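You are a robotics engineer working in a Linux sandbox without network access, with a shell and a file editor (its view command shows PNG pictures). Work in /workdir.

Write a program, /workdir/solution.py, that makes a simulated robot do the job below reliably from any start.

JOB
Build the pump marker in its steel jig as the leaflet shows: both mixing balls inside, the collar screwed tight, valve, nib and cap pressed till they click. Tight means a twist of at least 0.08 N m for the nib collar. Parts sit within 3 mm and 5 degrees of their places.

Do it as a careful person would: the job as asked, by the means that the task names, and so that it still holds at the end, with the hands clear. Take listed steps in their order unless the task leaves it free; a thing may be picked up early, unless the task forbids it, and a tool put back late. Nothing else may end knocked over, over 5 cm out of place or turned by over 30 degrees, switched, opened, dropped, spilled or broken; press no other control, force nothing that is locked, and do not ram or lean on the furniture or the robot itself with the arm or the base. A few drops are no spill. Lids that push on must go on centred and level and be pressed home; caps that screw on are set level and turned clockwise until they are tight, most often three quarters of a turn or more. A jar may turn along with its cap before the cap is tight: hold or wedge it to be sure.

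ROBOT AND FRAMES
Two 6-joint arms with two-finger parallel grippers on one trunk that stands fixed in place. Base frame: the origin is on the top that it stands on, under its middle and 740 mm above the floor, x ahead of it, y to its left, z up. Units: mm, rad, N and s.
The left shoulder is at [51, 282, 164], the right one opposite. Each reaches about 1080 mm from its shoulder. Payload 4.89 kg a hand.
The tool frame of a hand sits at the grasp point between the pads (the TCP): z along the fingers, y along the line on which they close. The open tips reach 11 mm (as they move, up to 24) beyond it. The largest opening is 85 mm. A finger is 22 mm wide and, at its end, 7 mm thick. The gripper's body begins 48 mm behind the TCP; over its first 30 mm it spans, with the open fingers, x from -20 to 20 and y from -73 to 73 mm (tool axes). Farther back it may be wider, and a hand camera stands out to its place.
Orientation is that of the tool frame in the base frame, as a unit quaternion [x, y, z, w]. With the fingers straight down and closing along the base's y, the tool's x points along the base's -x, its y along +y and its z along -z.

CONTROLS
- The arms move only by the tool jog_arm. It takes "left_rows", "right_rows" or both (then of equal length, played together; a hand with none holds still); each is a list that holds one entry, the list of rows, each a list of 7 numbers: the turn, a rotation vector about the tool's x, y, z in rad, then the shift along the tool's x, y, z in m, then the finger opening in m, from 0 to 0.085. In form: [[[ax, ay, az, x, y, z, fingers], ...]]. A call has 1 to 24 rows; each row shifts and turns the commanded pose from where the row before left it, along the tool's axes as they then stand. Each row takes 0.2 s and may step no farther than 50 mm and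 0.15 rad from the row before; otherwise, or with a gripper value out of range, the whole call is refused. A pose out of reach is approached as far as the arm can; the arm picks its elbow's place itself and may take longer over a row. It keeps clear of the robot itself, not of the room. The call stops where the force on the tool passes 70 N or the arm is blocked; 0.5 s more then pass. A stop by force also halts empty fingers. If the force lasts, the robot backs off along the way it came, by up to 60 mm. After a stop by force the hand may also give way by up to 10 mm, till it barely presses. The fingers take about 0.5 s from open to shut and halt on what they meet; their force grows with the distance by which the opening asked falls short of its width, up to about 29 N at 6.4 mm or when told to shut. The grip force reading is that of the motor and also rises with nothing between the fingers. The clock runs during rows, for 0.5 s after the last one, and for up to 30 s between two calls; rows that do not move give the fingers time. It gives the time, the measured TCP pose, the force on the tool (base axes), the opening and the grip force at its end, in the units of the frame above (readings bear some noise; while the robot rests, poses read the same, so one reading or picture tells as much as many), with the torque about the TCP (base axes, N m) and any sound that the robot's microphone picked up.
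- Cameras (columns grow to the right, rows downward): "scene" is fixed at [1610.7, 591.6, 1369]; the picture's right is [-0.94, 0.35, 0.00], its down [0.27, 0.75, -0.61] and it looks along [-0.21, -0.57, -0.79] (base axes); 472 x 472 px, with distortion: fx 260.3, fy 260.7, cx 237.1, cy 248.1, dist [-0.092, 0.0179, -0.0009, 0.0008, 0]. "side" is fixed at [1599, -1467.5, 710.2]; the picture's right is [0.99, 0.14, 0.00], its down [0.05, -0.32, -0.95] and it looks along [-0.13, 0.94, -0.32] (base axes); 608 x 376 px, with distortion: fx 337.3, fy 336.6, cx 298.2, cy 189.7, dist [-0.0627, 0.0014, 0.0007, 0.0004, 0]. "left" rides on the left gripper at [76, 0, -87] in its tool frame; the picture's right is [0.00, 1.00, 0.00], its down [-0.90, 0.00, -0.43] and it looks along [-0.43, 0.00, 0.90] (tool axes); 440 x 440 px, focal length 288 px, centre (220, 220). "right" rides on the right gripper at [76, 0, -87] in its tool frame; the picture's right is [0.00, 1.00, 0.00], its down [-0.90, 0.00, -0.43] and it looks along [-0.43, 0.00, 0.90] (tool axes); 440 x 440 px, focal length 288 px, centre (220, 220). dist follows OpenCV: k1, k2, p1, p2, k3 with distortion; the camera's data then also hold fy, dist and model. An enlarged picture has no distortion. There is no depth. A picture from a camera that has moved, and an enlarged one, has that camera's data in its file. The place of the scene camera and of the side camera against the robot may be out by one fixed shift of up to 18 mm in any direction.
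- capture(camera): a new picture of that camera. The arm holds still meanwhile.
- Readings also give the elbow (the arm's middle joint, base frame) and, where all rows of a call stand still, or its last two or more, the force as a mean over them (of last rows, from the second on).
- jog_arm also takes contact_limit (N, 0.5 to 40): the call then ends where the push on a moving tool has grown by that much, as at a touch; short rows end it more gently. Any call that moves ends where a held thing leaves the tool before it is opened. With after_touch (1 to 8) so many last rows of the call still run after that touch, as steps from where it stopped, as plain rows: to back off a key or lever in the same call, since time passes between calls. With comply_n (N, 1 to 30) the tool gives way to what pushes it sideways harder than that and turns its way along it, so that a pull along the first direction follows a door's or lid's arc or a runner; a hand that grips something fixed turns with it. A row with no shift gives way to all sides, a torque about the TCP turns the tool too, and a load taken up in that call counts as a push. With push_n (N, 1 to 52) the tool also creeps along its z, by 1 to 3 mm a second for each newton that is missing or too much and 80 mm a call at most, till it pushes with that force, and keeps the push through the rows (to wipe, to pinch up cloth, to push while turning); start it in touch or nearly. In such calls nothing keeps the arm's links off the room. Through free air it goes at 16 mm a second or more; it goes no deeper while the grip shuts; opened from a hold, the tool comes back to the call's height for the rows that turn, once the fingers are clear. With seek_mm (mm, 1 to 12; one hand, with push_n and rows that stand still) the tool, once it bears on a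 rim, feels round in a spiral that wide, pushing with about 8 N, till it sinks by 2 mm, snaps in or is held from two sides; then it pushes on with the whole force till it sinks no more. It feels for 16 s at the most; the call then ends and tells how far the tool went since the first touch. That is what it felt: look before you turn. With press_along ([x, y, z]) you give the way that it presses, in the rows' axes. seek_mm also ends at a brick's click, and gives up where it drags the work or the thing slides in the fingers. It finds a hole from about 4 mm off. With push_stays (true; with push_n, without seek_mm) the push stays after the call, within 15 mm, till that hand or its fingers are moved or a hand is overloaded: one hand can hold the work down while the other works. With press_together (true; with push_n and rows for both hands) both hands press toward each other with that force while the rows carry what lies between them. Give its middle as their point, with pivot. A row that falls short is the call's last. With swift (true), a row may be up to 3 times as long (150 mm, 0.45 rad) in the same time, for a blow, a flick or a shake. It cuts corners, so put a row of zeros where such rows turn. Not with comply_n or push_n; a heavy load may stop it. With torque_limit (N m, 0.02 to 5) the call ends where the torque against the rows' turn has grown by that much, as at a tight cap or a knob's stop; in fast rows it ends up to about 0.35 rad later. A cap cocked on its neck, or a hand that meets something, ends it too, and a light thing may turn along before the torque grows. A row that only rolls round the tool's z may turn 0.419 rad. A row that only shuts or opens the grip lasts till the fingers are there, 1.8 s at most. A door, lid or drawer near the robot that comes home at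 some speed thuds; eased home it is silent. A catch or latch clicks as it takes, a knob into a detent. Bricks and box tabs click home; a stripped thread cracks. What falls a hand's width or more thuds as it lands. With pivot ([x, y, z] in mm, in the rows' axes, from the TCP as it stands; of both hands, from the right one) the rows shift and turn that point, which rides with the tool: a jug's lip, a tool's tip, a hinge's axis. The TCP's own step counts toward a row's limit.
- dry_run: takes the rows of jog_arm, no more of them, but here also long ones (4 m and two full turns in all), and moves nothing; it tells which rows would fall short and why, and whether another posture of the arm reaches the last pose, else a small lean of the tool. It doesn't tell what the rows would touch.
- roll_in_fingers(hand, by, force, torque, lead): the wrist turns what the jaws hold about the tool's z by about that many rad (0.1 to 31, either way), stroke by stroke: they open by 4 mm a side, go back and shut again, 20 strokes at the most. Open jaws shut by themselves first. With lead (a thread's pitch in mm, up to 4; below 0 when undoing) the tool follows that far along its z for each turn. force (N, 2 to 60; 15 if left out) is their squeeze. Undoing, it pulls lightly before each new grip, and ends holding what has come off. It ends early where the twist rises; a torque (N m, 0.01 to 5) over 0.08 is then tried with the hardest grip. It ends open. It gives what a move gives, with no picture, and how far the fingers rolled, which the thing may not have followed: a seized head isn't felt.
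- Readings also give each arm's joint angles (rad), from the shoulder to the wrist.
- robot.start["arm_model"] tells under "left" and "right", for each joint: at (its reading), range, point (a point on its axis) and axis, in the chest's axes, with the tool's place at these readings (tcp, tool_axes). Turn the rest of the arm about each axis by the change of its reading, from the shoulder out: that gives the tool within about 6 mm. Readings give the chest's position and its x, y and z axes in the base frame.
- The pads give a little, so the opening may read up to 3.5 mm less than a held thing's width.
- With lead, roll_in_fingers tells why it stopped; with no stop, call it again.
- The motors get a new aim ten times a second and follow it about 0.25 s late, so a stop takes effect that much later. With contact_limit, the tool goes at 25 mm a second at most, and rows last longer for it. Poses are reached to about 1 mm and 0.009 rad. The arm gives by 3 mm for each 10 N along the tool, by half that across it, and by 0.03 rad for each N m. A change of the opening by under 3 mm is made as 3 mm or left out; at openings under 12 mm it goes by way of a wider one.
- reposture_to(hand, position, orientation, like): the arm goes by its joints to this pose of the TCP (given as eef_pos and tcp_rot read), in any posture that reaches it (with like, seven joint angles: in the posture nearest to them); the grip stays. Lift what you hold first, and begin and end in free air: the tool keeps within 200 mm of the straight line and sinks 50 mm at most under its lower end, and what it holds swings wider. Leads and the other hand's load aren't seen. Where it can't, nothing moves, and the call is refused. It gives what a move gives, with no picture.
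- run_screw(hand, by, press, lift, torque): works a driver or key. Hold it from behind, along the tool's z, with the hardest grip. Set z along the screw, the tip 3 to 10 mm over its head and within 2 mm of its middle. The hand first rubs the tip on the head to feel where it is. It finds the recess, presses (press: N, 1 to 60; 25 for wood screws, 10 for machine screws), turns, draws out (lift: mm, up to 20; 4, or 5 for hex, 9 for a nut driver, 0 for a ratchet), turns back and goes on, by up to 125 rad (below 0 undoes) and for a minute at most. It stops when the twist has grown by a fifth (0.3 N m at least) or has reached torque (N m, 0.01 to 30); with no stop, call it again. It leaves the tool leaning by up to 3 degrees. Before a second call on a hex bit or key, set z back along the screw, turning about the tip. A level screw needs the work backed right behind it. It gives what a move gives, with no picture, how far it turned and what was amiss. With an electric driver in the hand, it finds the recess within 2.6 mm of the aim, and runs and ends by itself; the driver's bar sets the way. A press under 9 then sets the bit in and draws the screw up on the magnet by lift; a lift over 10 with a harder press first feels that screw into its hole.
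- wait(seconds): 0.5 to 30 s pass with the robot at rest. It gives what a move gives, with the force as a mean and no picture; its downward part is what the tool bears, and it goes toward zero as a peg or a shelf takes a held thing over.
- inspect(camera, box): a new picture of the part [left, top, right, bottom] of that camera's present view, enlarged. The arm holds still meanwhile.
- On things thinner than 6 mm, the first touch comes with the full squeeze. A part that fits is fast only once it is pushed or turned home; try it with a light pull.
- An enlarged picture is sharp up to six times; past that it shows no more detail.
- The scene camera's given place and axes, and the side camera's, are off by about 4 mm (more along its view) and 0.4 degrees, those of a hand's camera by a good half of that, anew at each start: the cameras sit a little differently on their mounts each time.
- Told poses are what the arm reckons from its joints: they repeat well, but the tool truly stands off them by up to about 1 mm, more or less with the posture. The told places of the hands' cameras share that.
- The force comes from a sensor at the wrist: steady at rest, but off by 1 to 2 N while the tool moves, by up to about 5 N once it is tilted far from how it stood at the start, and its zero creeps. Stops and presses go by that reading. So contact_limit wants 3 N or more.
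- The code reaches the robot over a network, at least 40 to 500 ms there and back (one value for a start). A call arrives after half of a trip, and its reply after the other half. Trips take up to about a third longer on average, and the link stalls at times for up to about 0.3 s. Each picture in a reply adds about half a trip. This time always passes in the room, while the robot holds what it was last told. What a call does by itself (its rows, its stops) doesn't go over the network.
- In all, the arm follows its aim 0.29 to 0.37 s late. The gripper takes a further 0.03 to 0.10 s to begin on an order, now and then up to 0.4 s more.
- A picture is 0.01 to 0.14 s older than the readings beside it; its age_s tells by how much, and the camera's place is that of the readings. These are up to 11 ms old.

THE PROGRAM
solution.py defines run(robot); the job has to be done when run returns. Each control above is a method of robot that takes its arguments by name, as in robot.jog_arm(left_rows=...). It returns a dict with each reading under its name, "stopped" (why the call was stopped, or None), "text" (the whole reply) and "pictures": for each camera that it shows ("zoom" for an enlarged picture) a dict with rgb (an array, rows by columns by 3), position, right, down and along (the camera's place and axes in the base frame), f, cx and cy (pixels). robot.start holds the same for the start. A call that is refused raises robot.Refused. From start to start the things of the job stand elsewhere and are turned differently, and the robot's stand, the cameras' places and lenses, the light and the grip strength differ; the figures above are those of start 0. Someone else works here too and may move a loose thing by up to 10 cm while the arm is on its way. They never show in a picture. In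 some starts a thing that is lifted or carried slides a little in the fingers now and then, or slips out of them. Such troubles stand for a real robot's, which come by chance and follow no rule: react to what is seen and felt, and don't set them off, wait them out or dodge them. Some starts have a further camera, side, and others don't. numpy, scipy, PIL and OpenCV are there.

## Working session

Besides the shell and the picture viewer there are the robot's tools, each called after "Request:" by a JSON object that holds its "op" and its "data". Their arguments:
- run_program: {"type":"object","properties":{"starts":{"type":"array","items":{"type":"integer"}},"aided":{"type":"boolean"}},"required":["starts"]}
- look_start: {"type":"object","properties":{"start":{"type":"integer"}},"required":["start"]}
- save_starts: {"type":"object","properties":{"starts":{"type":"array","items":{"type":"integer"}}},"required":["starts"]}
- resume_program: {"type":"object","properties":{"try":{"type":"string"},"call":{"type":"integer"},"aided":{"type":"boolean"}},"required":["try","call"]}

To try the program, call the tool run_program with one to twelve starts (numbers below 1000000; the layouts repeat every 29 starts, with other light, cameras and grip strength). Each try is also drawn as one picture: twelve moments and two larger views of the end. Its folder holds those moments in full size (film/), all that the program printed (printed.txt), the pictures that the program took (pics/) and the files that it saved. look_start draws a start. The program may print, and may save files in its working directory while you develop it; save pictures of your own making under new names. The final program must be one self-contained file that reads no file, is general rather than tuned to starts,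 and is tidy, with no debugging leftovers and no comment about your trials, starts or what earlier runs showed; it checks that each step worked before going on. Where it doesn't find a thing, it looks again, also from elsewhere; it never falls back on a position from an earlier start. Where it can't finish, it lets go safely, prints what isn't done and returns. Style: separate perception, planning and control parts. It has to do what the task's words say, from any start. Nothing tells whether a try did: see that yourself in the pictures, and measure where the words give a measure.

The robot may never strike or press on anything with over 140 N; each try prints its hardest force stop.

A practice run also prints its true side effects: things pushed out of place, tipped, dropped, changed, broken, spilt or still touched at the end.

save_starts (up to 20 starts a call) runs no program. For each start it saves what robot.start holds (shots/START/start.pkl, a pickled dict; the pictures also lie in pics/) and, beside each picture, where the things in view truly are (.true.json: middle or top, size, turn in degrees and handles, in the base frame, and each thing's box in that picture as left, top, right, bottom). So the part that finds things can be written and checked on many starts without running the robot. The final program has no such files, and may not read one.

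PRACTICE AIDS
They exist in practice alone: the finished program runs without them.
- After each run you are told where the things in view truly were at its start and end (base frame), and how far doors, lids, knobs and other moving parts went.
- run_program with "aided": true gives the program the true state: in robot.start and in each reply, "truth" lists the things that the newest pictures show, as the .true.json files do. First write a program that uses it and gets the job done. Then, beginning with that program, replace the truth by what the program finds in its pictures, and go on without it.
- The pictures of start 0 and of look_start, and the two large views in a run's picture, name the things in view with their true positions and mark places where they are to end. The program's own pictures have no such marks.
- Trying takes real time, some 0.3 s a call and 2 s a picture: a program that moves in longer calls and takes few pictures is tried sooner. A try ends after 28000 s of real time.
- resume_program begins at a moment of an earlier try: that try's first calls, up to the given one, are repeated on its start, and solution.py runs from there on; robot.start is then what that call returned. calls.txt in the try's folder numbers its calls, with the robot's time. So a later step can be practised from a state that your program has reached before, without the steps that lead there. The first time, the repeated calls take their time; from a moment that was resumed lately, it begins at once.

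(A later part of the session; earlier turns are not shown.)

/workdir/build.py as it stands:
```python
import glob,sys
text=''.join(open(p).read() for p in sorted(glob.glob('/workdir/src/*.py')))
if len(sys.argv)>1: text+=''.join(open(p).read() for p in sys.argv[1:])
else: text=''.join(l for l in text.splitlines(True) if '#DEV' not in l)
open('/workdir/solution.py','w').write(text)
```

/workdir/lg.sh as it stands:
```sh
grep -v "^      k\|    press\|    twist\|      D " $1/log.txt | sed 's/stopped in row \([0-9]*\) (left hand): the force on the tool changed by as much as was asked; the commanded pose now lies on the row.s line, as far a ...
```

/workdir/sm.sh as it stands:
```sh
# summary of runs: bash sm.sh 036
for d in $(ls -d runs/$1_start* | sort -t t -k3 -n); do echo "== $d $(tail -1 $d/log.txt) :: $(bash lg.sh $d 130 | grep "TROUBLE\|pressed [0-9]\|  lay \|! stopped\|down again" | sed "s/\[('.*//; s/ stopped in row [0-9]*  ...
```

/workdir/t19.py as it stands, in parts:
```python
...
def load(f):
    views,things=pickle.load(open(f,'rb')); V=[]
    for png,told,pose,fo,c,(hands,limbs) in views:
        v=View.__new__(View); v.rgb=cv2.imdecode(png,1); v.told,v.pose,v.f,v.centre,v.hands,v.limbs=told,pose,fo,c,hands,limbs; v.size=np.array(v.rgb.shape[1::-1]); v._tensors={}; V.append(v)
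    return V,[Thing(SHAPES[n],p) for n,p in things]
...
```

Request:
{"op": "run_program", "data": {"starts": [348,349,350,351,352,353,354,355,356,357,358,359]}}

```text
start 348: the program ran to its end; ended at 685 s after 329 calls; force stops 0; side effects: none; picture: runs/074_start348/film.png
truly, at the start (base frame, mm): steel marker jig middle [483.0, -121.0, 15.0], turned -45.0 degrees; marker barrel middle [493.0, 222.0, 58.0], turned 8.0 degrees; mixing ball middle [407.0, 201.0, 14.0], turned -125.0 degrees; mixing ball middle [487.0, 60.0, 14.0], turned -26.0 degrees; pump valve middle [465.0, 108.0, 19.0], turned 4.0 degrees; nib collar middle [388.0, 111.0, 23.0], turned -36.0 degrees; felt nib middle [513.0, 145.0, 16.0], turned 20.0 degrees; pump marker cap middle [400.0, 14.0, 16.0], turned -35.0 degrees; marker parts board middle [456.0, 140.0, 8.0], turned 89.0 degrees; pump marker leaflet middle [200.0, -62.0, 133.0], turned 97.0 degrees
truly, at the end (base frame, mm): steel marker jig middle [483.0, -121.0, 15.0], turned -45.0 degrees; marker barrel middle [483.0, -121.0, 56.0], turned -47.0 degrees; mixing ball middle [478.0, -120.0, 16.0], turned 129.0 degrees; mixing ball middle [488.0, -123.0, 22.0], turned 40.0 degrees; pump valve middle [483.0, -121.0, 104.0], turned -103.0 degrees; nib collar middle [483.0, -121.0, 114.0], turned 98.0 degrees; felt nib middle [483.0, -121.0, 137.0], turned 43.0 degrees; pump marker cap middle [483.0, -121.0, 135.0], turned 177.0 degrees; pump marker leaflet middle [200.0, -62.0, 133.0], turned 97.0 degrees; marker parts board middle [456.0, 140.0, 8.0], turned 89.0 degrees
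The marker is built.

start 349: the program ran to its end; ended at 739 s after 350 calls; force stops 0; side effects: none; picture: runs/074_start349/film.png
truly, at the start (base frame, mm): steel marker jig middle [446.0, 65.0, 15.0], turned 8.0 degrees; marker barrel middle [442.0, 331.0, 58.0], turned 141.0 degrees; mixing ball middle [522.0, 192.0, 6.0], turned 72.0 degrees; mixing ball middle [528.0, 161.0, 6.0], turned -1.0 degrees; pump valve middle [472.0, 156.0, 19.0], turned 15.0 degrees; nib collar middle [389.0, 220.0, 23.0], turned -54.0 degrees; felt nib middle [543.0, 332.0, 8.0], turned 14.0 degrees; pump marker cap middle [378.0, 306.0, 24.0], turned -71.0 degrees; marker parts board middle [440.0, 235.0, 8.0], turned 90.0 degrees; pump marker leaflet middle [220.0, 86.0, 133.0], turned 86.0 degrees; first print browser page middle [187.0, 742.0, 553.0], turned to -44.0 degrees (shut -55.0, open 55.0)
truly, at the end (base frame, mm): steel marker jig middle [446.0, 65.0, 15.0], turned 7.0 degrees; marker barrel middle [446.0, 65.0, 56.0], turned 66.0 degrees; pump valve middle [446.0, 65.0, 104.0], turned -39.0 degrees; nib collar middle [446.0, 65.0, 114.0], turned 68.0 degrees; pump marker cap middle [446.0, 65.0, 135.0], turned 126.0 degrees; pump marker leaflet middle [220.0, 86.0, 133.0], turned 86.0 degrees; marker parts board middle [440.0, 235.0, 8.0], turned 90.0 degrees
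truly, parts that move: first print browser page turns from -55 (shut) to 55 (open) degrees: -44 at the start, -44 to -44 on the way, -44 at the end
The marker is built.

start 350: the program ran to its end; ended at 880 s after 361 calls; force stops 0; side effects: none; picture: runs/074_start350/film.png
truly, at the start (base frame, mm): steel marker jig middle [397.0, -116.0, 15.0], turned -52.0 degrees; marker barrel middle [337.0, 64.0, 31.0], turned 85.0 degrees; mixing ball middle [448.0, 136.0, 14.0], turned -11.0 degrees; nib collar middle [490.0, 155.0, 23.0], turned 167.0 degrees; felt nib middle [506.0, 61.0, 16.0], turned 142.0 degrees; pump marker cap middle [439.0, 223.0, 23.0], turned -164.0 degrees; marker parts board middle [448.0, 141.0, 8.0], turned 97.0 degrees; pump marker leaflet middle [203.0, -80.0, 133.0], turned 88.0 degrees
truly, at the end (base frame, mm): steel marker jig middle [397.0, -116.0, 15.0], turned -52.0 degrees; marker barrel middle [397.0, -116.0, 56.0], turned 66.0 degrees; mixing ball middle [396.0, -111.0, 16.0], turned -89.0 degrees; mixing ball middle [398.0, -121.0, 22.0], turned -53.0 degrees; pump valve middle [397.0, -116.0, 104.0], turned 167.0 degrees; nib collar middle [397.0, -116.0, 114.0], turned 14.0 degrees; felt nib middle [397.0, -116.0, 137.0], turned 18.0 degrees; pump marker cap middle [397.0, -116.0, 135.0], turned 82.0 degrees; pump marker leaflet middle [203.0, -80.0, 133.0], turned 88.0 degrees; marker parts board middle [448.0, 141.0, 8.0], turned 97.0 degrees
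The marker is built.

start 351: the program ran to its end; ended at 654 s after 320 calls; force stops 0; side effects: none; picture: runs/074_start351/film.png
truly, at the start (base frame, mm): steel marker jig middle [477.0, 4.0, 15.0], turned 100.0 degrees; marker barrel middle [441.0, 274.0, 58.0], turned -100.0 degrees; mixing ball middle [515.0, 323.0, 14.0], turned -99.0 degrees; mixing ball middle [357.0, 207.0, 6.0], turned -134.0 degrees; pump valve middle [370.0, 150.0, 19.0], turned 176.0 degrees; nib collar middle [455.0, 159.0, 23.0], turned -83.0 degrees; felt nib middle [394.0, 349.0, 11.0], turned 105.0 degrees; pump marker cap middle [511.0, 402.0, 16.0], turned -146.0 degrees; marker parts board middle [440.0, 235.0, 8.0], turned 90.0 degrees; first print browser page middle [187.0, 742.0, 553.0], turned to -44.0 degrees (shut -55.0, open 55.0); pump marker leaflet middle [209.0, -56.0, 133.0], turned 99.0 degrees
truly, at the end (base frame, mm): steel marker jig middle [477.0, 4.0, 15.0], turned 100.0 degrees; marker barrel middle [477.0, 4.0, 56.0], turned -140.0 degrees; mixing ball middle [480.0, 0.0, 24.0], turned 149.0 degrees; pump valve middle [477.0, 4.0, 104.0], turned 81.0 degrees; nib collar middle [477.0, 4.0, 114.0], turned 61.0 degrees; felt nib middle [477.0, 4.0, 137.0], turned 12.0 degrees; pump marker cap middle [477.0, 4.0, 135.0], turned -164.0 degrees; pump marker leaflet middle [209.0, -56.0, 133.0], turned 99.0 degrees; marker parts board middle [440.0, 235.0, 8.0], turned 90.0 degrees
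truly, parts that move: first print browser page turns from -55 (shut) to 55 (open) degrees: -44 at the start, -44 to -44 on the way, -44 at the end
The marker is built.

start 352: the program ran to its end; ended at 930 s after 404 calls; force stops 0; side effects: none; picture: runs/074_start352/film.png
truly, at the start (base frame, mm): steel marker jig middle [423.0, -56.0, 15.0], turned 91.0 degrees; marker barrel middle [358.0, 10.0, 14.0], turned -103.0 degrees; mixing ball middle [428.0, 180.0, 14.0], turned 12.0 degrees; mixing ball middle [565.0, 86.0, 14.0], turned 130.0 degrees; pump valve middle [598.0, 141.0, 12.0], turned -27.0 degrees; nib collar middle [354.0, 109.0, 15.0], turned -16.0 degrees; felt nib middle [487.0, 102.0, 16.0], turned -71.0 degrees; pump marker cap middle [475.0, 222.0, 23.0], turned -26.0 degrees; marker parts board middle [490.0, 135.0, 8.0], turned 90.0 degrees; pump marker leaflet middle [241.0, -26.0, 133.0], turned 91.0 degrees
truly, at the end (base frame, mm): steel marker jig middle [423.0, -56.0, 15.0], turned 90.0 degrees; marker barrel middle [423.0, -56.0, 56.0], turned 29.0 degrees; mixing ball middle [426.0, -52.0, 16.0], turned -66.0 degrees; mixing ball middle [420.0, -60.0, 22.0], turned 144.0 degrees; pump valve middle [423.0, -56.0, 104.0], turned 100.0 degrees; nib collar middle [423.0, -56.0, 114.0], turned 128.0 degrees; felt nib middle [423.0, -56.0, 137.0], turned 20.0 degrees; pump marker cap middle [423.0, -56.0, 135.0], turned 45.0 degrees; pump marker leaflet middle [241.0, -26.0, 133.0], turned 91.0 degrees; marker parts board middle [490.0, 135.0, 8.0], turned 90.0 degrees
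The marker is built.

start 353: the program ran to its end; ended at 891 s after 396 calls; force stops 0; side effects: none; picture: runs/074_start353/film.png
truly, at the start (base frame, mm): steel marker jig middle [522.0, -71.0, 15.0], turned -168.0 degrees; marker barrel middle [395.0, -12.0, 14.0], turned 164.0 degrees; mixing ball middle [473.0, 167.0, 14.0], turned -17.0 degrees; mixing ball middle [527.0, 152.0, 14.0], turned 75.0 degrees; pump valve middle [403.0, 122.0, 11.0], turned -80.0 degrees; nib collar middle [547.0, 200.0, 23.0], turned -114.0 degrees; felt nib middle [412.0, 249.0, 8.0], turned -30.0 degrees; pump marker cap middle [461.0, 241.0, 22.0], turned 95.0 degrees; marker parts board middle [490.0, 135.0, 8.0], turned 90.0 degrees; pump marker leaflet middle [261.0, -40.0, 133.0], turned 89.0 degrees
truly, at the end (base frame, mm): steel marker jig middle [522.0, -71.0, 15.0], turned -169.0 degrees; marker barrel middle [522.0, -71.0, 56.0], turned -170.0 degrees; pump valve middle [522.0, -71.0, 104.0], turned -160.0 degrees; nib collar middle [522.0, -71.0, 114.0], turned 14.0 degrees; felt nib middle [522.0, -71.0, 137.0], turned -169.0 degrees; pump marker cap middle [522.0, -71.0, 135.0], turned 60.0 degrees; pump marker leaflet middle [261.0, -40.0, 133.0], turned 89.0 degrees; marker parts board middle [490.0, 135.0, 8.0], turned 90.0 degrees
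The marker is built.

start 354: the program ran to its end; ended at 752 s after 356 calls; force stops 0; side effects: none; picture: runs/074_start354/film.png
truly, at the start (base frame, mm): steel marker jig middle [535.0, -46.0, 15.0], turned -95.0 degrees; marker barrel middle [487.0, 64.0, 58.0], turned -82.0 degrees; mixing ball middle [481.0, 235.0, 14.0], turned -139.0 degrees; mixing ball middle [526.0, 244.0, 14.0], turned 31.0 degrees; pump valve middle [513.0, 163.0, 19.0], turned -171.0 degrees; nib collar middle [461.0, 129.0, 23.0], turned 3.0 degrees; felt nib middle [436.0, 273.0, 8.0], turned -94.0 degrees; pump marker cap middle [315.0, 240.0, 16.0], turned 155.0 degrees; marker parts board middle [525.0, 150.0, 8.0], turned 107.0 degrees; pump marker leaflet middle [253.0, -122.0, 133.0], turned 85.0 degrees
truly, at the end (base frame, mm): steel marker jig middle [535.0, -46.0, 15.0], turned -95.0 degrees; marker barrel middle [535.0, -46.0, 56.0], turned -156.0 degrees; mixing ball middle [540.0, -47.0, 22.0], turned 49.0 degrees; mixing ball middle [530.0, -46.0, 16.0], turned -95.0 degrees; pump valve middle [535.0, -46.0, 104.0], turned 93.0 degrees; nib collar middle [535.0, -46.0, 114.0], turned 24.0 degrees; felt nib middle [535.0, -46.0, 137.0], turned -150.0 degrees; pump marker cap middle [535.0, -46.0, 135.0], turned 161.0 degrees; marker parts board middle [525.0, 150.0, 8.0], turned 107.0 degrees; pump marker leaflet middle [253.0, -122.0, 133.0], turned 85.0 degrees
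The marker is built.

start 355: the program ran to its end; ended at 807 s after 374 calls; force stops 0; side effects: none; picture: runs/074_start355/film.png
truly, at the start (base frame, mm): steel marker jig middle [547.0, -68.0, 15.0], turned 104.0 degrees; marker barrel middle [488.0, 129.0, 58.0], turned -166.0 degrees; mixing ball middle [403.0, 151.0, 6.0], turned 2.0 degrees; mixing ball middle [550.0, 206.0, 14.0], turned -54.0 degrees; pump valve middle [509.0, 197.0, 19.0], turned -36.0 degrees; nib collar middle [395.0, 246.0, 18.0], turned 143.0 degrees; felt nib middle [577.0, 279.0, 12.0], turned -18.0 degrees; pump marker cap middle [510.0, 258.0, 24.0], turned -171.0 degrees; pump marker leaflet middle [248.0, -108.0, 133.0], turned 77.0 degrees; marker parts board middle [490.0, 185.0, 8.0], turned 90.0 degrees
truly, at the end (base frame, mm): steel marker jig middle [547.0, -68.0, 15.0], turned 104.0 degrees; marker barrel middle [547.0, -68.0, 56.0], turned 104.0 degrees; pump valve middle [547.0, -68.0, 104.0], turned -127.0 degrees; nib collar middle [547.0, -68.0, 114.0], turned 46.0 degrees; felt nib middle [547.0, -68.0, 137.0], turned 2.0 degrees; pump marker cap middle [547.0, -68.0, 135.0], turned -35.0 degrees; pump marker leaflet middle [248.0, -108.0, 133.0], turned 77.0 degrees; marker parts board middle [490.0, 185.0, 8.0], turned 90.0 degrees
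The marker is built.

start 356: the program ran to its end; ended at 1128 s after 469 calls; force stops 0; side effects: none; picture: runs/074_start356/film.png
truly, at the start (base frame, mm): steel marker jig middle [489.0, -88.0, 15.0], turned 68.0 degrees; marker barrel middle [332.0, 323.0, 14.0], turned 7.0 degrees; mixing ball middle [461.0, 103.0, 14.0], turned -107.0 degrees; mixing ball middle [437.0, 185.0, 14.0], turned 64.0 degrees; pump valve middle [533.0, 393.0, 11.0], turned -36.0 degrees; nib collar middle [392.0, 50.0, 23.0], turned 28.0 degrees; felt nib middle [352.0, 176.0, 11.0], turned 163.0 degrees; pump marker cap middle [410.0, 115.0, 24.0], turned 127.0 degrees; marker parts board middle [440.0, 135.0, 8.0], turned 90.0 degrees; pump marker leaflet middle [206.0, -43.0, 133.0], turned 86.0 degrees
truly, at the end (base frame, mm): steel marker jig middle [489.0, -88.0, 15.0], turned 67.0 degrees; marker barrel middle [489.0, -88.0, 56.0], turned 65.0 degrees; pump valve middle [489.0, -88.0, 104.0], turned -91.0 degrees; nib collar middle [489.0, -88.0, 114.0], turned 35.0 degrees; felt nib middle [489.0, -88.0, 137.0], turned -101.0 degrees; pump marker cap middle [489.0, -88.0, 135.0], turned 21.0 degrees; pump marker leaflet middle [206.0, -43.0, 133.0], turned 86.0 degrees; marker parts board middle [440.0, 135.0, 8.0], turned 90.0 degrees
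The marker is built.

start 357: the program ran to its end; ended at 743 s after 377 calls; force stops 0; side effects: none; picture: runs/074_start357/film.png
truly, at the start (base frame, mm): steel marker jig middle [423.0, -92.0, 15.0], turned -100.0 degrees; marker barrel middle [517.0, 168.0, 58.0], turned -77.0 degrees; mixing ball middle [522.0, 98.0, 14.0], turned -45.0 degrees; pump valve middle [604.0, 209.0, 11.0], turned 93.0 degrees; nib collar middle [574.0, 67.0, 19.0], turned -23.0 degrees; felt nib middle [504.0, 221.0, 16.0], turned -112.0 degrees; pump marker cap middle [332.0, 253.0, 16.0], turned -11.0 degrees; marker parts board middle [491.0, 137.0, 8.0], turned 91.0 degrees; pump marker leaflet middle [239.0, -102.0, 133.0], turned 88.0 degrees
truly, at the end (base frame, mm): steel marker jig middle [423.0, -92.0, 15.0], turned -100.0 degrees; marker barrel middle [423.0, -92.0, 56.0], turned -101.0 degrees; mixing ball middle [422.0, -87.0, 22.0], turned 54.0 degrees; pump valve middle [423.0, -92.0, 104.0], turned 31.0 degrees; nib collar middle [423.0, -92.0, 114.0], turned 108.0 degrees; felt nib middle [423.0, -92.0, 137.0], turned 27.0 degrees; pump marker cap middle [423.0, -92.0, 135.0], turned 11.0 degrees; pump marker leaflet middle [239.0, -102.0, 133.0], turned 88.0 degrees; marker parts board middle [491.0, 137.0, 8.0], turned 91.0 degrees
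The marker is built.

start 358: the program ran to its end; ended at 677 s after 335 calls; force stops 0; side effects: none; picture: runs/074_start358/film.png
truly, at the start (base frame, mm): steel marker jig middle [507.0, -55.0, 15.0], turned 117.0 degrees; marker barrel middle [618.0, 152.0, 14.0], turned 84.0 degrees; mixing ball middle [454.0, 120.0, 14.0], turned -28.0 degrees; mixing ball middle [482.0, 193.0, 14.0], turned 11.0 degrees; pump valve middle [402.0, 289.0, 11.0], turned -88.0 degrees; nib collar middle [387.0, 162.0, 15.0], turned -179.0 degrees; felt nib middle [545.0, 260.0, 16.0], turned 8.0 degrees; pump marker cap middle [372.0, 253.0, 16.0], turned 117.0 degrees; pump marker leaflet middle [258.0, -42.0, 133.0], turned 85.0 degrees; marker parts board middle [483.0, 173.0, 8.0], turned 92.0 degrees
truly, at the end (base frame, mm): steel marker jig middle [507.0, -55.0, 15.0], turned 117.0 degrees; marker barrel middle [507.0, -55.0, 56.0], turned -125.0 degrees; mixing ball middle [503.0, -52.0, 22.0], turned -145.0 degrees; mixing ball middle [511.0, -58.0, 16.0], turned -79.0 degrees; pump valve middle [507.0, -55.0, 104.0], turned 116.0 degrees; nib collar middle [507.0, -55.0, 114.0], turned -64.0 degrees; felt nib middle [507.0, -55.0, 137.0], turned 28.0 degrees; pump marker cap middle [507.0, -55.0, 135.0], turned -68.0 degrees; pump marker leaflet middle [258.0, -42.0, 133.0], turned 85.0 degrees; marker parts board middle [483.0, 173.0, 8.0], turned 92.0 degrees
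The marker is built.

start 359: the program ran to its end; ended at 794 s after 359 calls; force stops 0; side effects: none; picture: runs/074_start359/film.png
truly, at the start (base frame, mm): steel marker jig middle [529.0, -88.0, 15.0], turned 48.0 degrees; marker barrel middle [495.0, 87.0, 58.0], turned 147.0 degrees; mixing ball middle [546.0, 195.0, 14.0], turned -72.0 degrees; mixing ball middle [420.0, 224.0, 14.0], turned 67.0 degrees; pump valve middle [402.0, 59.0, 11.0], turned 108.0 degrees; nib collar middle [493.0, 209.0, 23.0], turned 165.0 degrees; felt nib middle [543.0, 266.0, 8.0], turned 134.0 degrees; pump marker cap middle [399.0, 137.0, 20.0], turned -117.0 degrees; marker parts board middle [490.0, 135.0, 8.0], turned 90.0 degrees; pump marker leaflet middle [248.0, -82.0, 133.0], turned 87.0 degrees
truly, at the end (base frame, mm): steel marker jig middle [529.0, -88.0, 15.0], turned 48.0 degrees; marker barrel middle [529.0, -88.0, 56.0], turned 107.0 degrees; mixing ball middle [530.0, -83.0, 22.0], turned -160.0 degrees; mixing ball middle [528.0, -93.0, 16.0], turned -29.0 degrees; pump valve middle [529.0, -88.0, 104.0], turned 20.0 degrees; nib collar middle [529.0, -88.0, 114.0], turned 56.0 degrees; felt nib middle [529.0, -88.0, 137.0], turned -133.0 degrees; pump marker cap middle [529.0, -88.0, 135.0], turned 65.0 degrees; pump marker leaflet middle [248.0, -82.0, 133.0], turned 87.0 degrees; marker parts board middle [490.0, 135.0, 8.0], turned 90.0 degrees
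The marker is built.
```

```bash
cd /workdir && bash sm.sh 074 260; for d in runs/074_start*; do grep "twist" $d/log.txt | tail -3 | awk '{printf "%s ",$3}'; echo -n "; "; done; echo; grep -h "^  ball " runs/074_start*/log.txt | sort | uniq -c
```

```text
== runs/074_start348 END 685.3 877 :: P92.95 snap 18.2|P120.49 snap 18.0|P109.66 snap 19.8|
== runs/074_start349 END 738.7 956 :: P93.0 snap 11.0|    ! the held thing left the tool|TROUBLE the collar slipped out of the fingers |P120.23 snap 16.3|P110.14 snap 17.8|
== runs/074_start350 END 879.7 1056 :: lay|P92.64 snap 15.4|P119.85 snap 16.9|P109.29 snap 20.3|
== runs/074_start351 END 653.9 840 :: P92.35 snap 14.9|P119.78 snap 17.0|again 111.63|P109.3 snap 25.7|
== runs/074_start352 END 929.9 1094 :: lay|TROUBLE the barrel is no longer where it was |lay|P92.86 snap 14.3|P120.25 snap 18.4|P109.75 snap 22.6|
== runs/074_start353 END 891.2 1057 :: again 6.03|P93.04 snap 15.1|lay|P120.76 snap 18.6|P109.77 snap 27.1|
== runs/074_start354 END 751.9 947 :: P92.7 snap 19.1|TROUBLE the nib sits badly in the fingers |lay|P119.98 snap 19.4|P109.45 snap 28.0|
== runs/074_start355 END 807.1 1033 :: P93.57 snap 21.1|P121.27 snap 18.2|    ! the held thing left the tool|TROUBLE the cap slipped out of the fingers |P110.76 snap 21.0|
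== runs/074_start356 END 1127.8 1286 :: lay|    ! the held thing left the tool|TROUBLE the barrel slipped out of the fingers |P92.88 snap 20.8|lay|TROUBLE the nib is no longer where it was |lay|P120.12 snap 19.2|P110.0 snap 14.3|
== runs/074_start357 END 742.7 1019 :: lay|P92.46 snap 13.3|P119.68 snap 19.3|again 112.27|P109.29 snap 27.6|
== runs/074_start358 END 677.2 897 :: P93.38 snap 12.5|P120.93 snap 18.8|P110.22 snap 21.1|
== runs/074_start359 END 794.1 1041 :: P93.04 snap 25.6|P120.95 snap 19.2|lay|P110.65 snap 18.1|
0.0 0.12 0.22 ; 0.0 0.11 0.22 ; 0.06 0.05 0.18 ; 0.02 0.08 0.16 ; 0.02 0.14 0.23 ; 0.09 0.08 0.19 ; 0.0 0.09 0.21 ; 0.01 0.15 0.24 ; 0.04 0.1 0.17 ; 0.06 0.07 0.19 ; 0.0 0.01 0.16 ; 0.11 0.12 0.17 ; 
      1   ball  1
      8   ball  2
     11   ball heard: thud 1
      4   ball heard: thud 2
```

```bash
cd /workdir && python3 build.py && python3 lint.py 1; cp solution.py bak/solution_075_final.py; grep -n -i "#DEV\|LOG(\|KEEP(\|TRUTH\|DUMP\|open(\|pickle\|truth\|trial\|start [0-9]" solution.py; grep -n "#" solution.py | grep -v "# ====" ; grep -n "print(" solution.py; tail -25 solution.py
```

```text
once: []
unused in grasps_lengthwise {'goals'}
unused in grasps_askew {'goals'}
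unused in edges {'eye'}
undefined set()
2455 lines; long: 0
271:        gap, eye = 1.25 ** round(math.log(gap, 1.25)), np.linalg.solve(self.warp, eye)
498:            smooth = cv2.GaussianBlur(np.log(self.rgb.astype(np.float32) + 25), (0, 0), blur)
606:    red, green, blue = np.moveaxis(np.log(cv2.GaussianBlur(rgb.astype(np.float32), (0, 0), 0.6) + 8), -1, 0)
621:    light = cv2.GaussianBlur(np.log(view.rgb[..., 2].astype(np.float32) + 8), (0, 0), 1.0 / cell)
1066:    light = np.log(cv2.GaussianBlur(view.rgb.astype(np.float32).mean(axis=2), (0, 0), 0.8 * scale) + 8)
24:# Geometry
136:# Models of the things
348:# The hand, in the tool's frame.
412:# Perception
528:    seen: float = 0.0       # the length of the edges that were in sight when last asked
1075:# Planning
1164:        self.give = {}          # how far the hand may shove each light thing
1706:# Control
2105:# The job
2113:    entered: float      # under this it is guided by the part below
2114:    rest: float         # here it comes to rest by itself
2115:    home: float         # here it sits in the finished marker
2116:    early: float        # it may be let go this far over its rest
2143:        self.brought = None         # the step whose part was last known to be at the stack
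2451:        print(f"Stopped, because {trouble}. Not done: {', '.join(step.words for step in steps)}.")
2453:        print("The marker is built.")
                    raise

    def build(self, steps):
        """Does the steps in their order, and takes each one that is done off the list."""
        self.persist(self.scout.begin, [step.shape for step in steps])
        for step in steps:
            if any(teeters(part, self.world.one(BOARD)) for part in self.world.loose(step.shape)):
                self.persist(self.secure, step)
        while steps:
            self.persist(self.drop_ball if steps[0].shape is BALL else self.mount, steps[0])
            if steps[0].shape is BALL:
                self.scout.wanted.remove(BALL)
            steps.pop(0)


def run(robot):
    builder, steps = Builder(robot), list(STEPS)
    try:
        builder.build(steps)
    except (Trouble, robot.Refused) as trouble:
        print(f"Stopped, because {trouble}. Not done: {', '.join(step.words for step in steps)}.")
    else:
        print("The marker is built.")
    finally:
        builder.free_hand()
```

Request:
{"op": "run_program", "data": {"starts": [360,361,362,363,364,365,366,367,368,369,370,371]}}

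```text
start 360: the program ran to its end; ended at 693 s after 331 calls; force stops 0; side effects: none; picture: runs/075_start360/film.png
truly, at the start (base frame, mm): steel marker jig middle [394.0, -78.0, 15.0], turned 56.0 degrees; marker barrel middle [394.0, 65.0, 58.0], turned 86.0 degrees; mixing ball middle [515.0, 192.0, 14.0], turned -119.0 degrees; pump valve middle [507.0, 85.0, 19.0], turned -72.0 degrees; nib collar middle [508.0, 313.0, 15.0], turned 13.0 degrees; pump marker cap middle [348.0, 218.0, 20.0], turned 102.0 degrees; marker parts board middle [439.0, 127.0, 8.0], turned 86.0 degrees; pump marker leaflet middle [204.0, -112.0, 133.0], turned 91.0 degrees
truly, at the end (base frame, mm): steel marker jig middle [394.0, -78.0, 15.0], turned 55.0 degrees; marker barrel middle [394.0, -78.0, 56.0], turned 53.0 degrees; mixing ball middle [389.0, -80.0, 23.0], turned -174.0 degrees; mixing ball middle [398.0, -78.0, 16.0], turned 158.0 degrees; pump valve middle [394.0, -78.0, 104.0], turned -123.0 degrees; nib collar middle [394.0, -78.0, 114.0], turned 37.0 degrees; felt nib middle [394.0, -78.0, 137.0], turned -165.0 degrees; pump marker cap middle [394.0, -78.0, 135.0], turned 23.0 degrees; pump marker leaflet middle [204.0, -112.0, 133.0], turned 91.0 degrees; marker parts board middle [439.0, 127.0, 8.0], turned 86.0 degrees
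The marker is built.

start 361: the program ran to its end; ended at 843 s after 409 calls; force stops 0; side effects: none; picture: runs/075_start361/film.png
truly, at the start (base frame, mm): steel marker jig middle [484.0, -75.0, 15.0], turned -10.0 degrees; marker barrel middle [329.0, 116.0, 14.0], turned -138.0 degrees; mixing ball middle [468.0, 57.0, 14.0], turned -57.0 degrees; mixing ball middle [433.0, 160.0, 14.0], turned -76.0 degrees; pump valve middle [513.0, 184.0, 19.0], turned -8.0 degrees; nib collar middle [423.0, 188.0, 23.0], turned -128.0 degrees; felt nib middle [523.0, 235.0, 8.0], turned 146.0 degrees; pump marker cap middle [366.0, 222.0, 15.0], turned 167.0 degrees; marker parts board middle [454.0, 128.0, 8.0], turned 82.0 degrees; pump marker leaflet middle [192.0, -67.0, 133.0], turned 91.0 degrees
truly, at the end (base frame, mm): steel marker jig middle [484.0, -75.0, 15.0], turned -11.0 degrees; marker barrel middle [484.0, -75.0, 56.0], turned -71.0 degrees; pump valve middle [484.0, -75.0, 104.0], turned -106.0 degrees; nib collar middle [484.0, -75.0, 114.0], turned -25.0 degrees; felt nib middle [484.0, -75.0, 137.0], turned 27.0 degrees; pump marker cap middle [484.0, -75.0, 135.0], turned 65.0 degrees; marker parts board middle [454.0, 128.0, 8.0], turned 82.0 degrees; pump marker leaflet middle [192.0, -67.0, 133.0], turned 91.0 degrees
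The marker is built.

start 362: the program ran to its end; ended at 641 s after 325 calls; force stops 0; side effects: none; picture: runs/075_start362/film.png
truly, at the start (base frame, mm): steel marker jig middle [458.0, -47.0, 15.0], turned -78.0 degrees; marker barrel middle [454.0, 168.0, 58.0], turned -22.0 degrees; mixing ball middle [471.0, 121.0, 14.0], turned -4.0 degrees; mixing ball middle [365.0, 105.0, 14.0], turned -30.0 degrees; pump valve middle [450.0, 65.0, 19.0], turned -107.0 degrees; nib collar middle [398.0, 156.0, 23.0], turned 127.0 degrees; felt nib middle [504.0, 184.0, 16.0], turned 35.0 degrees; pump marker cap middle [393.0, 248.0, 20.0], turned 26.0 degrees; marker parts board middle [440.0, 135.0, 8.0], turned 90.0 degrees; pump marker leaflet middle [191.0, -78.0, 133.0], turned 86.0 degrees
truly, at the end (base frame, mm): steel marker jig middle [458.0, -47.0, 15.0], turned -78.0 degrees; marker barrel middle [458.0, -47.0, 56.0], turned -80.0 degrees; mixing ball middle [453.0, -48.0, 22.0], turned -139.0 degrees; mixing ball middle [463.0, -46.0, 16.0], turned -69.0 degrees; pump valve middle [458.0, -47.0, 104.0], turned -172.0 degrees; nib collar middle [458.0, -47.0, 114.0], turned 134.0 degrees; felt nib middle [458.0, -47.0, 137.0], turned 22.0 degrees; pump marker cap middle [458.0, -47.0, 135.0], turned 17.0 degrees; pump marker leaflet middle [191.0, -78.0, 133.0], turned 86.0 degrees; marker parts board middle [440.0, 135.0, 8.0], turned 90.0 degrees
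The marker is built.

start 363: the program ran to its end; ended at 686 s after 335 calls; force stops 0; side effects: none; picture: runs/075_start363/film.png
truly, at the start (base frame, mm): steel marker jig middle [477.0, -107.0, 15.0], turned 65.0 degrees; marker barrel middle [481.0, 240.0, 58.0], turned -102.0 degrees; mixing ball middle [433.0, 176.0, 14.0], turned 68.0 degrees; pump valve middle [544.0, 102.0, 11.0], turned -100.0 degrees; nib collar middle [398.0, 53.0, 23.0], turned -76.0 degrees; felt nib middle [477.0, 295.0, 8.0], turned 52.0 degrees; pump marker cap middle [468.0, 66.0, 23.0], turned 98.0 degrees; marker parts board middle [436.0, 147.0, 8.0], turned 100.0 degrees; pump marker leaflet middle [189.0, -85.0, 133.0], turned 93.0 degrees
truly, at the end (base frame, mm): steel marker jig middle [477.0, -107.0, 15.0], turned 65.0 degrees; marker barrel middle [477.0, -107.0, 56.0], turned -175.0 degrees; mixing ball middle [473.0, -110.0, 16.0], turned -20.0 degrees; mixing ball middle [482.0, -104.0, 22.0], turned 95.0 degrees; pump valve middle [477.0, -107.0, 104.0], turned 114.0 degrees; nib collar middle [477.0, -107.0, 114.0], turned 92.0 degrees; felt nib middle [477.0, -107.0, 137.0], turned 31.0 degrees; pump marker cap middle [477.0, -107.0, 135.0], turned 139.0 degrees; pump marker leaflet middle [189.0, -85.0, 133.0], turned 93.0 degrees; marker parts board middle [436.0, 147.0, 8.0], turned 101.0 degrees
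The marker is built.

start 364: the program ran to its end; ended at 811 s after 409 calls; force stops 0; side effects: none; picture: runs/075_start364/film.png
truly, at the start (base frame, mm): steel marker jig middle [510.0, -99.0, 15.0], turned -25.0 degrees; marker barrel middle [486.0, 55.0, 58.0], turned -171.0 degrees; mixing ball middle [575.0, 155.0, 14.0], turned 43.0 degrees; mixing ball middle [536.0, 127.0, 14.0], turned -158.0 degrees; pump valve middle [616.0, 181.0, 19.0], turned -147.0 degrees; nib collar middle [621.0, 241.0, 18.0], turned 41.0 degrees; felt nib middle [570.0, 218.0, 16.0], turned -104.0 degrees; pump marker cap middle [487.0, 210.0, 23.0], turned -97.0 degrees; pump marker leaflet middle [304.0, -25.0, 133.0], turned 88.0 degrees; marker parts board middle [546.0, 122.0, 8.0], turned 88.0 degrees
truly, at the end (base frame, mm): steel marker jig middle [510.0, -99.0, 15.0], turned -25.0 degrees; marker barrel middle [510.0, -99.0, 56.0], turned 154.0 degrees; pump valve middle [510.0, -99.0, 104.0], turned 134.0 degrees; nib collar middle [510.0, -99.0, 114.0], turned 43.0 degrees; felt nib middle [510.0, -99.0, 137.0], turned 40.0 degrees; pump marker cap middle [510.0, -99.0, 135.0], turned 80.0 degrees; pump marker leaflet middle [304.0, -25.0, 133.0], turned 88.0 degrees; marker parts board middle [547.0, 122.0, 8.0], turned 88.0 degrees
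The marker is built.

start 365: the program ran to its end; ended at 819 s after 390 calls; force stops 0; side effects: none; picture: runs/075_start365/film.png
truly, at the start (base frame, mm): steel marker jig middle [391.0, -99.0, 15.0], turned -129.0 degrees; marker barrel middle [528.0, 90.0, 58.0], turned 162.0 degrees; mixing ball middle [453.0, 156.0, 14.0], turned -159.0 degrees; mixing ball middle [477.0, 128.0, 14.0], turned 125.0 degrees; pump valve middle [382.0, 153.0, 19.0], turned -62.0 degrees; nib collar middle [478.0, 75.0, 23.0], turned 66.0 degrees; felt nib middle [377.0, 230.0, 16.0], turned 25.0 degrees; pump marker cap middle [425.0, 206.0, 24.0], turned 71.0 degrees; marker parts board middle [451.0, 141.0, 8.0], turned 98.0 degrees; pump marker leaflet middle [193.0, -79.0, 133.0], turned 93.0 degrees
truly, at the end (base frame, mm): steel marker jig middle [391.0, -99.0, 15.0], turned -129.0 degrees; marker barrel middle [391.0, -99.0, 56.0], turned 109.0 degrees; mixing ball middle [386.0, -100.0, 24.0], turned 0.0 degrees; mixing ball middle [395.0, -102.0, 16.0], turned 68.0 degrees; pump valve middle [391.0, -99.0, 104.0], turned -149.0 degrees; nib collar middle [391.0, -99.0, 114.0], turned 110.0 degrees; felt nib middle [391.0, -99.0, 137.0], turned 137.0 degrees; pump marker cap middle [391.0, -99.0, 135.0], turned 90.0 degrees; pump marker leaflet middle [193.0, -79.0, 133.0], turned 93.0 degrees; marker parts board middle [451.0, 141.0, 8.0], turned 98.0 degrees
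The marker is built.

start 366: the program ran to its end; ended at 722 s after 359 calls; force stops 0; side effects: none; picture: runs/075_start366/film.png
truly, at the start (base frame, mm): steel marker jig middle [566.0, -129.0, 15.0], turned -24.0 degrees; marker barrel middle [551.0, 308.0, 14.0], turned 1.0 degrees; mixing ball middle [546.0, 167.0, 14.0], turned 36.0 degrees; mixing ball middle [622.0, 76.0, 6.0], turned 124.0 degrees; pump valve middle [451.0, 42.0, 11.0], turned 127.0 degrees; nib collar middle [560.0, 47.0, 23.0], turned -90.0 degrees; pump marker cap middle [416.0, 164.0, 16.0], turned -163.0 degrees; pump marker leaflet middle [291.0, -35.0, 133.0], turned 87.0 degrees; marker parts board middle [540.0, 135.0, 8.0], turned 90.0 degrees
truly, at the end (base frame, mm): steel marker jig middle [566.0, -129.0, 15.0], turned -24.0 degrees; marker barrel middle [566.0, -129.0, 56.0], turned -86.0 degrees; mixing ball middle [571.0, -129.0, 16.0], turned -80.0 degrees; mixing ball middle [561.0, -129.0, 22.0], turned 5.0 degrees; pump valve middle [566.0, -129.0, 104.0], turned 26.0 degrees; nib collar middle [566.0, -129.0, 114.0], turned 48.0 degrees; felt nib middle [566.0, -129.0, 137.0], turned 172.0 degrees; pump marker cap middle [566.0, -129.0, 135.0], turned 178.0 degrees; pump marker leaflet middle [291.0, -35.0, 133.0], turned 87.0 degrees; marker parts board middle [540.0, 135.0, 8.0], turned 90.0 degrees
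The marker is built.

start 367: the program ran to its end; ended at 850 s after 373 calls; force stops 0; side effects: none; picture: runs/075_start367/film.png
truly, at the start (base frame, mm): steel marker jig middle [430.0, -45.0, 15.0], turned 76.0 degrees; marker barrel middle [427.0, 89.0, 58.0], turned -138.0 degrees; mixing ball middle [577.0, 233.0, 6.0], turned -9.0 degrees; mixing ball middle [523.0, 125.0, 14.0], turned -170.0 degrees; pump valve middle [490.0, 130.0, 19.0], turned 92.0 degrees; nib collar middle [334.0, 294.0, 15.0], turned -6.0 degrees; felt nib middle [493.0, 318.0, 8.0], turned -84.0 degrees; pump marker cap middle [555.0, 120.0, 24.0], turned -178.0 degrees; pump marker leaflet middle [252.0, -27.0, 133.0], turned 90.0 degrees; marker parts board middle [490.0, 185.0, 8.0], turned 90.0 degrees
truly, at the end (base frame, mm): steel marker jig middle [430.0, -45.0, 15.0], turned 76.0 degrees; marker barrel middle [430.0, -45.0, 56.0], turned -164.0 degrees; pump valve middle [430.0, -45.0, 104.0], turned 3.0 degrees; nib collar middle [430.0, -45.0, 114.0], turned 16.0 degrees; felt nib middle [430.0, -45.0, 137.0], turned -70.0 degrees; pump marker cap middle [430.0, -45.0, 135.0], turned -2.0 degrees; pump marker leaflet middle [252.0, -27.0, 133.0], turned 90.0 degrees; marker parts board middle [490.0, 185.0, 8.0], turned 90.0 degrees
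The marker is built.

start 368: the program ran to its end; ended at 859 s after 417 calls; force stops 0; side effects: none; picture: runs/075_start368/film.png
truly, at the start (base frame, mm): steel marker jig middle [383.0, -110.0, 15.0], turned 65.0 degrees; marker barrel middle [441.0, 72.0, 58.0], turned -116.0 degrees; mixing ball middle [506.0, 193.0, 14.0], turned 85.0 degrees; pump valve middle [461.0, 171.0, 19.0], turned -82.0 degrees; nib collar middle [393.0, 199.0, 23.0], turned -30.0 degrees; pump marker cap middle [359.0, 54.0, 20.0], turned 134.0 degrees; marker parts board middle [451.0, 128.0, 8.0], turned 89.0 degrees; pump marker leaflet middle [193.0, -54.0, 133.0], turned 92.0 degrees
truly, at the end (base frame, mm): steel marker jig middle [383.0, -110.0, 15.0], turned 65.0 degrees; marker barrel middle [383.0, -110.0, 56.0], turned -117.0 degrees; pump valve middle [383.0, -110.0, 104.0], turned -131.0 degrees; nib collar middle [383.0, -110.0, 114.0], turned -162.0 degrees; felt nib middle [383.0, -110.0, 137.0], turned 166.0 degrees; pump marker cap middle [383.0, -110.0, 135.0], turned 94.0 degrees; pump marker leaflet middle [193.0, -54.0, 133.0], turned 92.0 degrees; marker parts board middle [451.0, 128.0, 8.0], turned 89.0 degrees
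The marker is built.

start 369: the program ran to its end; ended at 661 s after 321 calls; force stops 0; side effects: none; picture: runs/075_start369/film.png
truly, at the start (base frame, mm): steel marker jig middle [534.0, -42.0, 15.0], turned 165.0 degrees; marker barrel middle [562.0, 63.0, 58.0], turned -104.0 degrees; mixing ball middle [621.0, 178.0, 6.0], turned 156.0 degrees; mixing ball middle [451.0, 226.0, 6.0], turned 52.0 degrees; pump valve middle [542.0, 121.0, 19.0], turned 67.0 degrees; nib collar middle [547.0, 209.0, 23.0], turned -132.0 degrees; felt nib middle [459.0, 75.0, 14.0], turned -180.0 degrees; pump marker cap middle [496.0, 229.0, 24.0], turned 5.0 degrees; marker parts board middle [540.0, 135.0, 8.0], turned 90.0 degrees; pump marker leaflet middle [305.0, -11.0, 133.0], turned 88.0 degrees; first print browser page middle [287.0, 642.0, 553.0], turned to -44.0 degrees (shut -55.0, open 55.0)
truly, at the end (base frame, mm): steel marker jig middle [534.0, -42.0, 15.0], turned 165.0 degrees; marker barrel middle [534.0, -42.0, 56.0], turned -135.0 degrees; mixing ball middle [539.0, -41.0, 22.0], turned 116.0 degrees; mixing ball middle [529.0, -43.0, 16.0], turned -54.0 degrees; pump valve middle [534.0, -42.0, 104.0], turned -39.0 degrees; nib collar middle [534.0, -42.0, 114.0], turned 54.0 degrees; felt nib middle [534.0, -42.0, 137.0], turned 75.0 degrees; pump marker cap middle [534.0, -42.0, 135.0], turned 75.0 degrees; pump marker leaflet middle [305.0, -11.0, 133.0], turned 88.0 degrees; marker parts board middle [540.0, 135.0, 8.0], turned 90.0 degrees
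truly, parts that move: first print browser page turns from -55 (shut) to 55 (open) degrees: -44 at the start, -44 to -44 on the way, -44 at the end
The marker is built.

start 370: the program ran to its end; ended at 696 s after 350 calls; force stops 0; side effects: none; picture: runs/075_start370/film.png
truly, at the start (base frame, mm): steel marker jig middle [475.0, 27.0, 15.0], turned -89.0 degrees; marker barrel middle [342.0, 36.0, 14.0], turned 63.0 degrees; mixing ball middle [524.0, 211.0, 6.0], turned -119.0 degrees; mixing ball middle [371.0, 255.0, 14.0], turned -79.0 degrees; pump valve middle [369.0, 216.0, 19.0], turned -99.0 degrees; nib collar middle [447.0, 172.0, 23.0], turned -66.0 degrees; felt nib middle [403.0, 262.0, 16.0], turned -176.0 degrees; pump marker cap middle [536.0, 295.0, 16.0], turned 31.0 degrees; pump marker leaflet middle [193.0, -32.0, 133.0], turned 86.0 degrees; marker parts board middle [440.0, 185.0, 8.0], turned 90.0 degrees
truly, at the end (base frame, mm): steel marker jig middle [475.0, 27.0, 15.0], turned -89.0 degrees; marker barrel middle [475.0, 27.0, 56.0], turned -151.0 degrees; pump valve middle [475.0, 27.0, 104.0], turned -175.0 degrees; nib collar middle [475.0, 27.0, 114.0], turned 108.0 degrees; felt nib middle [475.0, 27.0, 137.0], turned -156.0 degrees; pump marker cap middle [475.0, 27.0, 135.0], turned 52.0 degrees; marker parts board middle [440.0, 185.0, 8.0], turned 90.0 degrees; pump marker leaflet middle [193.0, -32.0, 133.0], turned 86.0 degrees
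The marker is built.

start 371: the program ran to its end; ended at 893 s after 389 calls; force stops 0; side effects: none; picture: runs/075_start371/film.png
truly, at the start (base frame, mm): steel marker jig middle [395.0, -19.0, 15.0], turned 86.0 degrees; marker barrel middle [443.0, 252.0, 58.0], turned -11.0 degrees; mixing ball middle [515.0, 370.0, 6.0], turned 26.0 degrees; mixing ball middle [601.0, 175.0, 6.0], turned -93.0 degrees; pump valve middle [355.0, 142.0, 11.0], turned -91.0 degrees; nib collar middle [460.0, 182.0, 23.0], turned -93.0 degrees; felt nib middle [483.0, 295.0, 13.0], turned 77.0 degrees; pump marker cap middle [367.0, 260.0, 24.0], turned 172.0 degrees; marker parts board middle [440.0, 185.0, 8.0], turned 90.0 degrees; pump marker leaflet middle [215.0, 7.0, 133.0], turned 89.0 degrees; first print browser page middle [187.0, 692.0, 553.0], turned to -44.0 degrees (shut -55.0, open 55.0)
truly, at the end (base frame, mm): steel marker jig middle [395.0, -19.0, 15.0], turned 86.0 degrees; marker barrel middle [395.0, -19.0, 56.0], turned -36.0 degrees; pump valve middle [395.0, -19.0, 104.0], turned -142.0 degrees; nib collar middle [395.0, -19.0, 114.0], turned 93.0 degrees; felt nib middle [395.0, -19.0, 137.0], turned -98.0 degrees; pump marker cap middle [395.0, -19.0, 135.0], turned 116.0 degrees; pump marker leaflet middle [215.0, 7.0, 133.0], turned 89.0 degrees; marker parts board middle [440.0, 185.0, 8.0], turned 90.0 degrees
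truly, parts that move: first print browser page turns from -55 (shut) to 55 (open) degrees: -44 at the start, -44 to -44 on the way, -44 at the end
The marker is built.
```

```bash
cd /workdir && ls runs/075_start361 && head -5 runs/075_start361/calls.txt && grep -l -i "left the tool\|stopped" runs/075_start*/*.txt; awk '{print $4,$5,$6,$7}' runs/075_start36*/calls.txt | sort | uniq -c
cat > t34.py <<'E'
import glob,json,cv2,numpy as np,sys,os
J={360:(394,-78),361:(484,-75),362:(458,-47),363:(477,-107),364:(510,-99),365:(391,-99),366:(566,-129),367:(430,-45),368:(383,-110),369:(534,-42),370:(475,27),371:(395,-19)}
ims=[]
for s,xy in J.items():
    last=None
    for f in sorted(glob.glob('runs/075_start%d/pics/*_zoom.json'%s)):
        j=json.load(open(f)); p=np.array(j['position'])
        if np.linalg.norm(p[:2]-xy)<6 and abs(p[2]-275)<10: last=f
    im=np.zeros((200,200,3),np.uint8) if last is None else cv2.resize(cv2.imread(last[:-4]+'png')[70:370,70:370],(200,200))
    im=(255*(im/255.)**.6).astype(np.uint8); cv2.putText(im,'%d %s'%(s,last[-13:-10] if last else ''),(2,14),0,.5,(0,255,255),1); ims.append(im)
cv2.imwrite('v/a.png',np.vstack([np.hstack(ims[:6]),np.hstack(ims[6:])]))
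E
python3 t34.py
```

```text
calls.txt
film
film.png
pics
printed.txt
solution.py
1 2.7 s jog_arm
2 4.0 s jog_arm
3 5.3 s jog_arm
4 5.4 s inspect
5 5.6 s inspect
     16 capture   
   1236 inspect   
   2387 jog_arm   
     30 roll_in_fingers   
```

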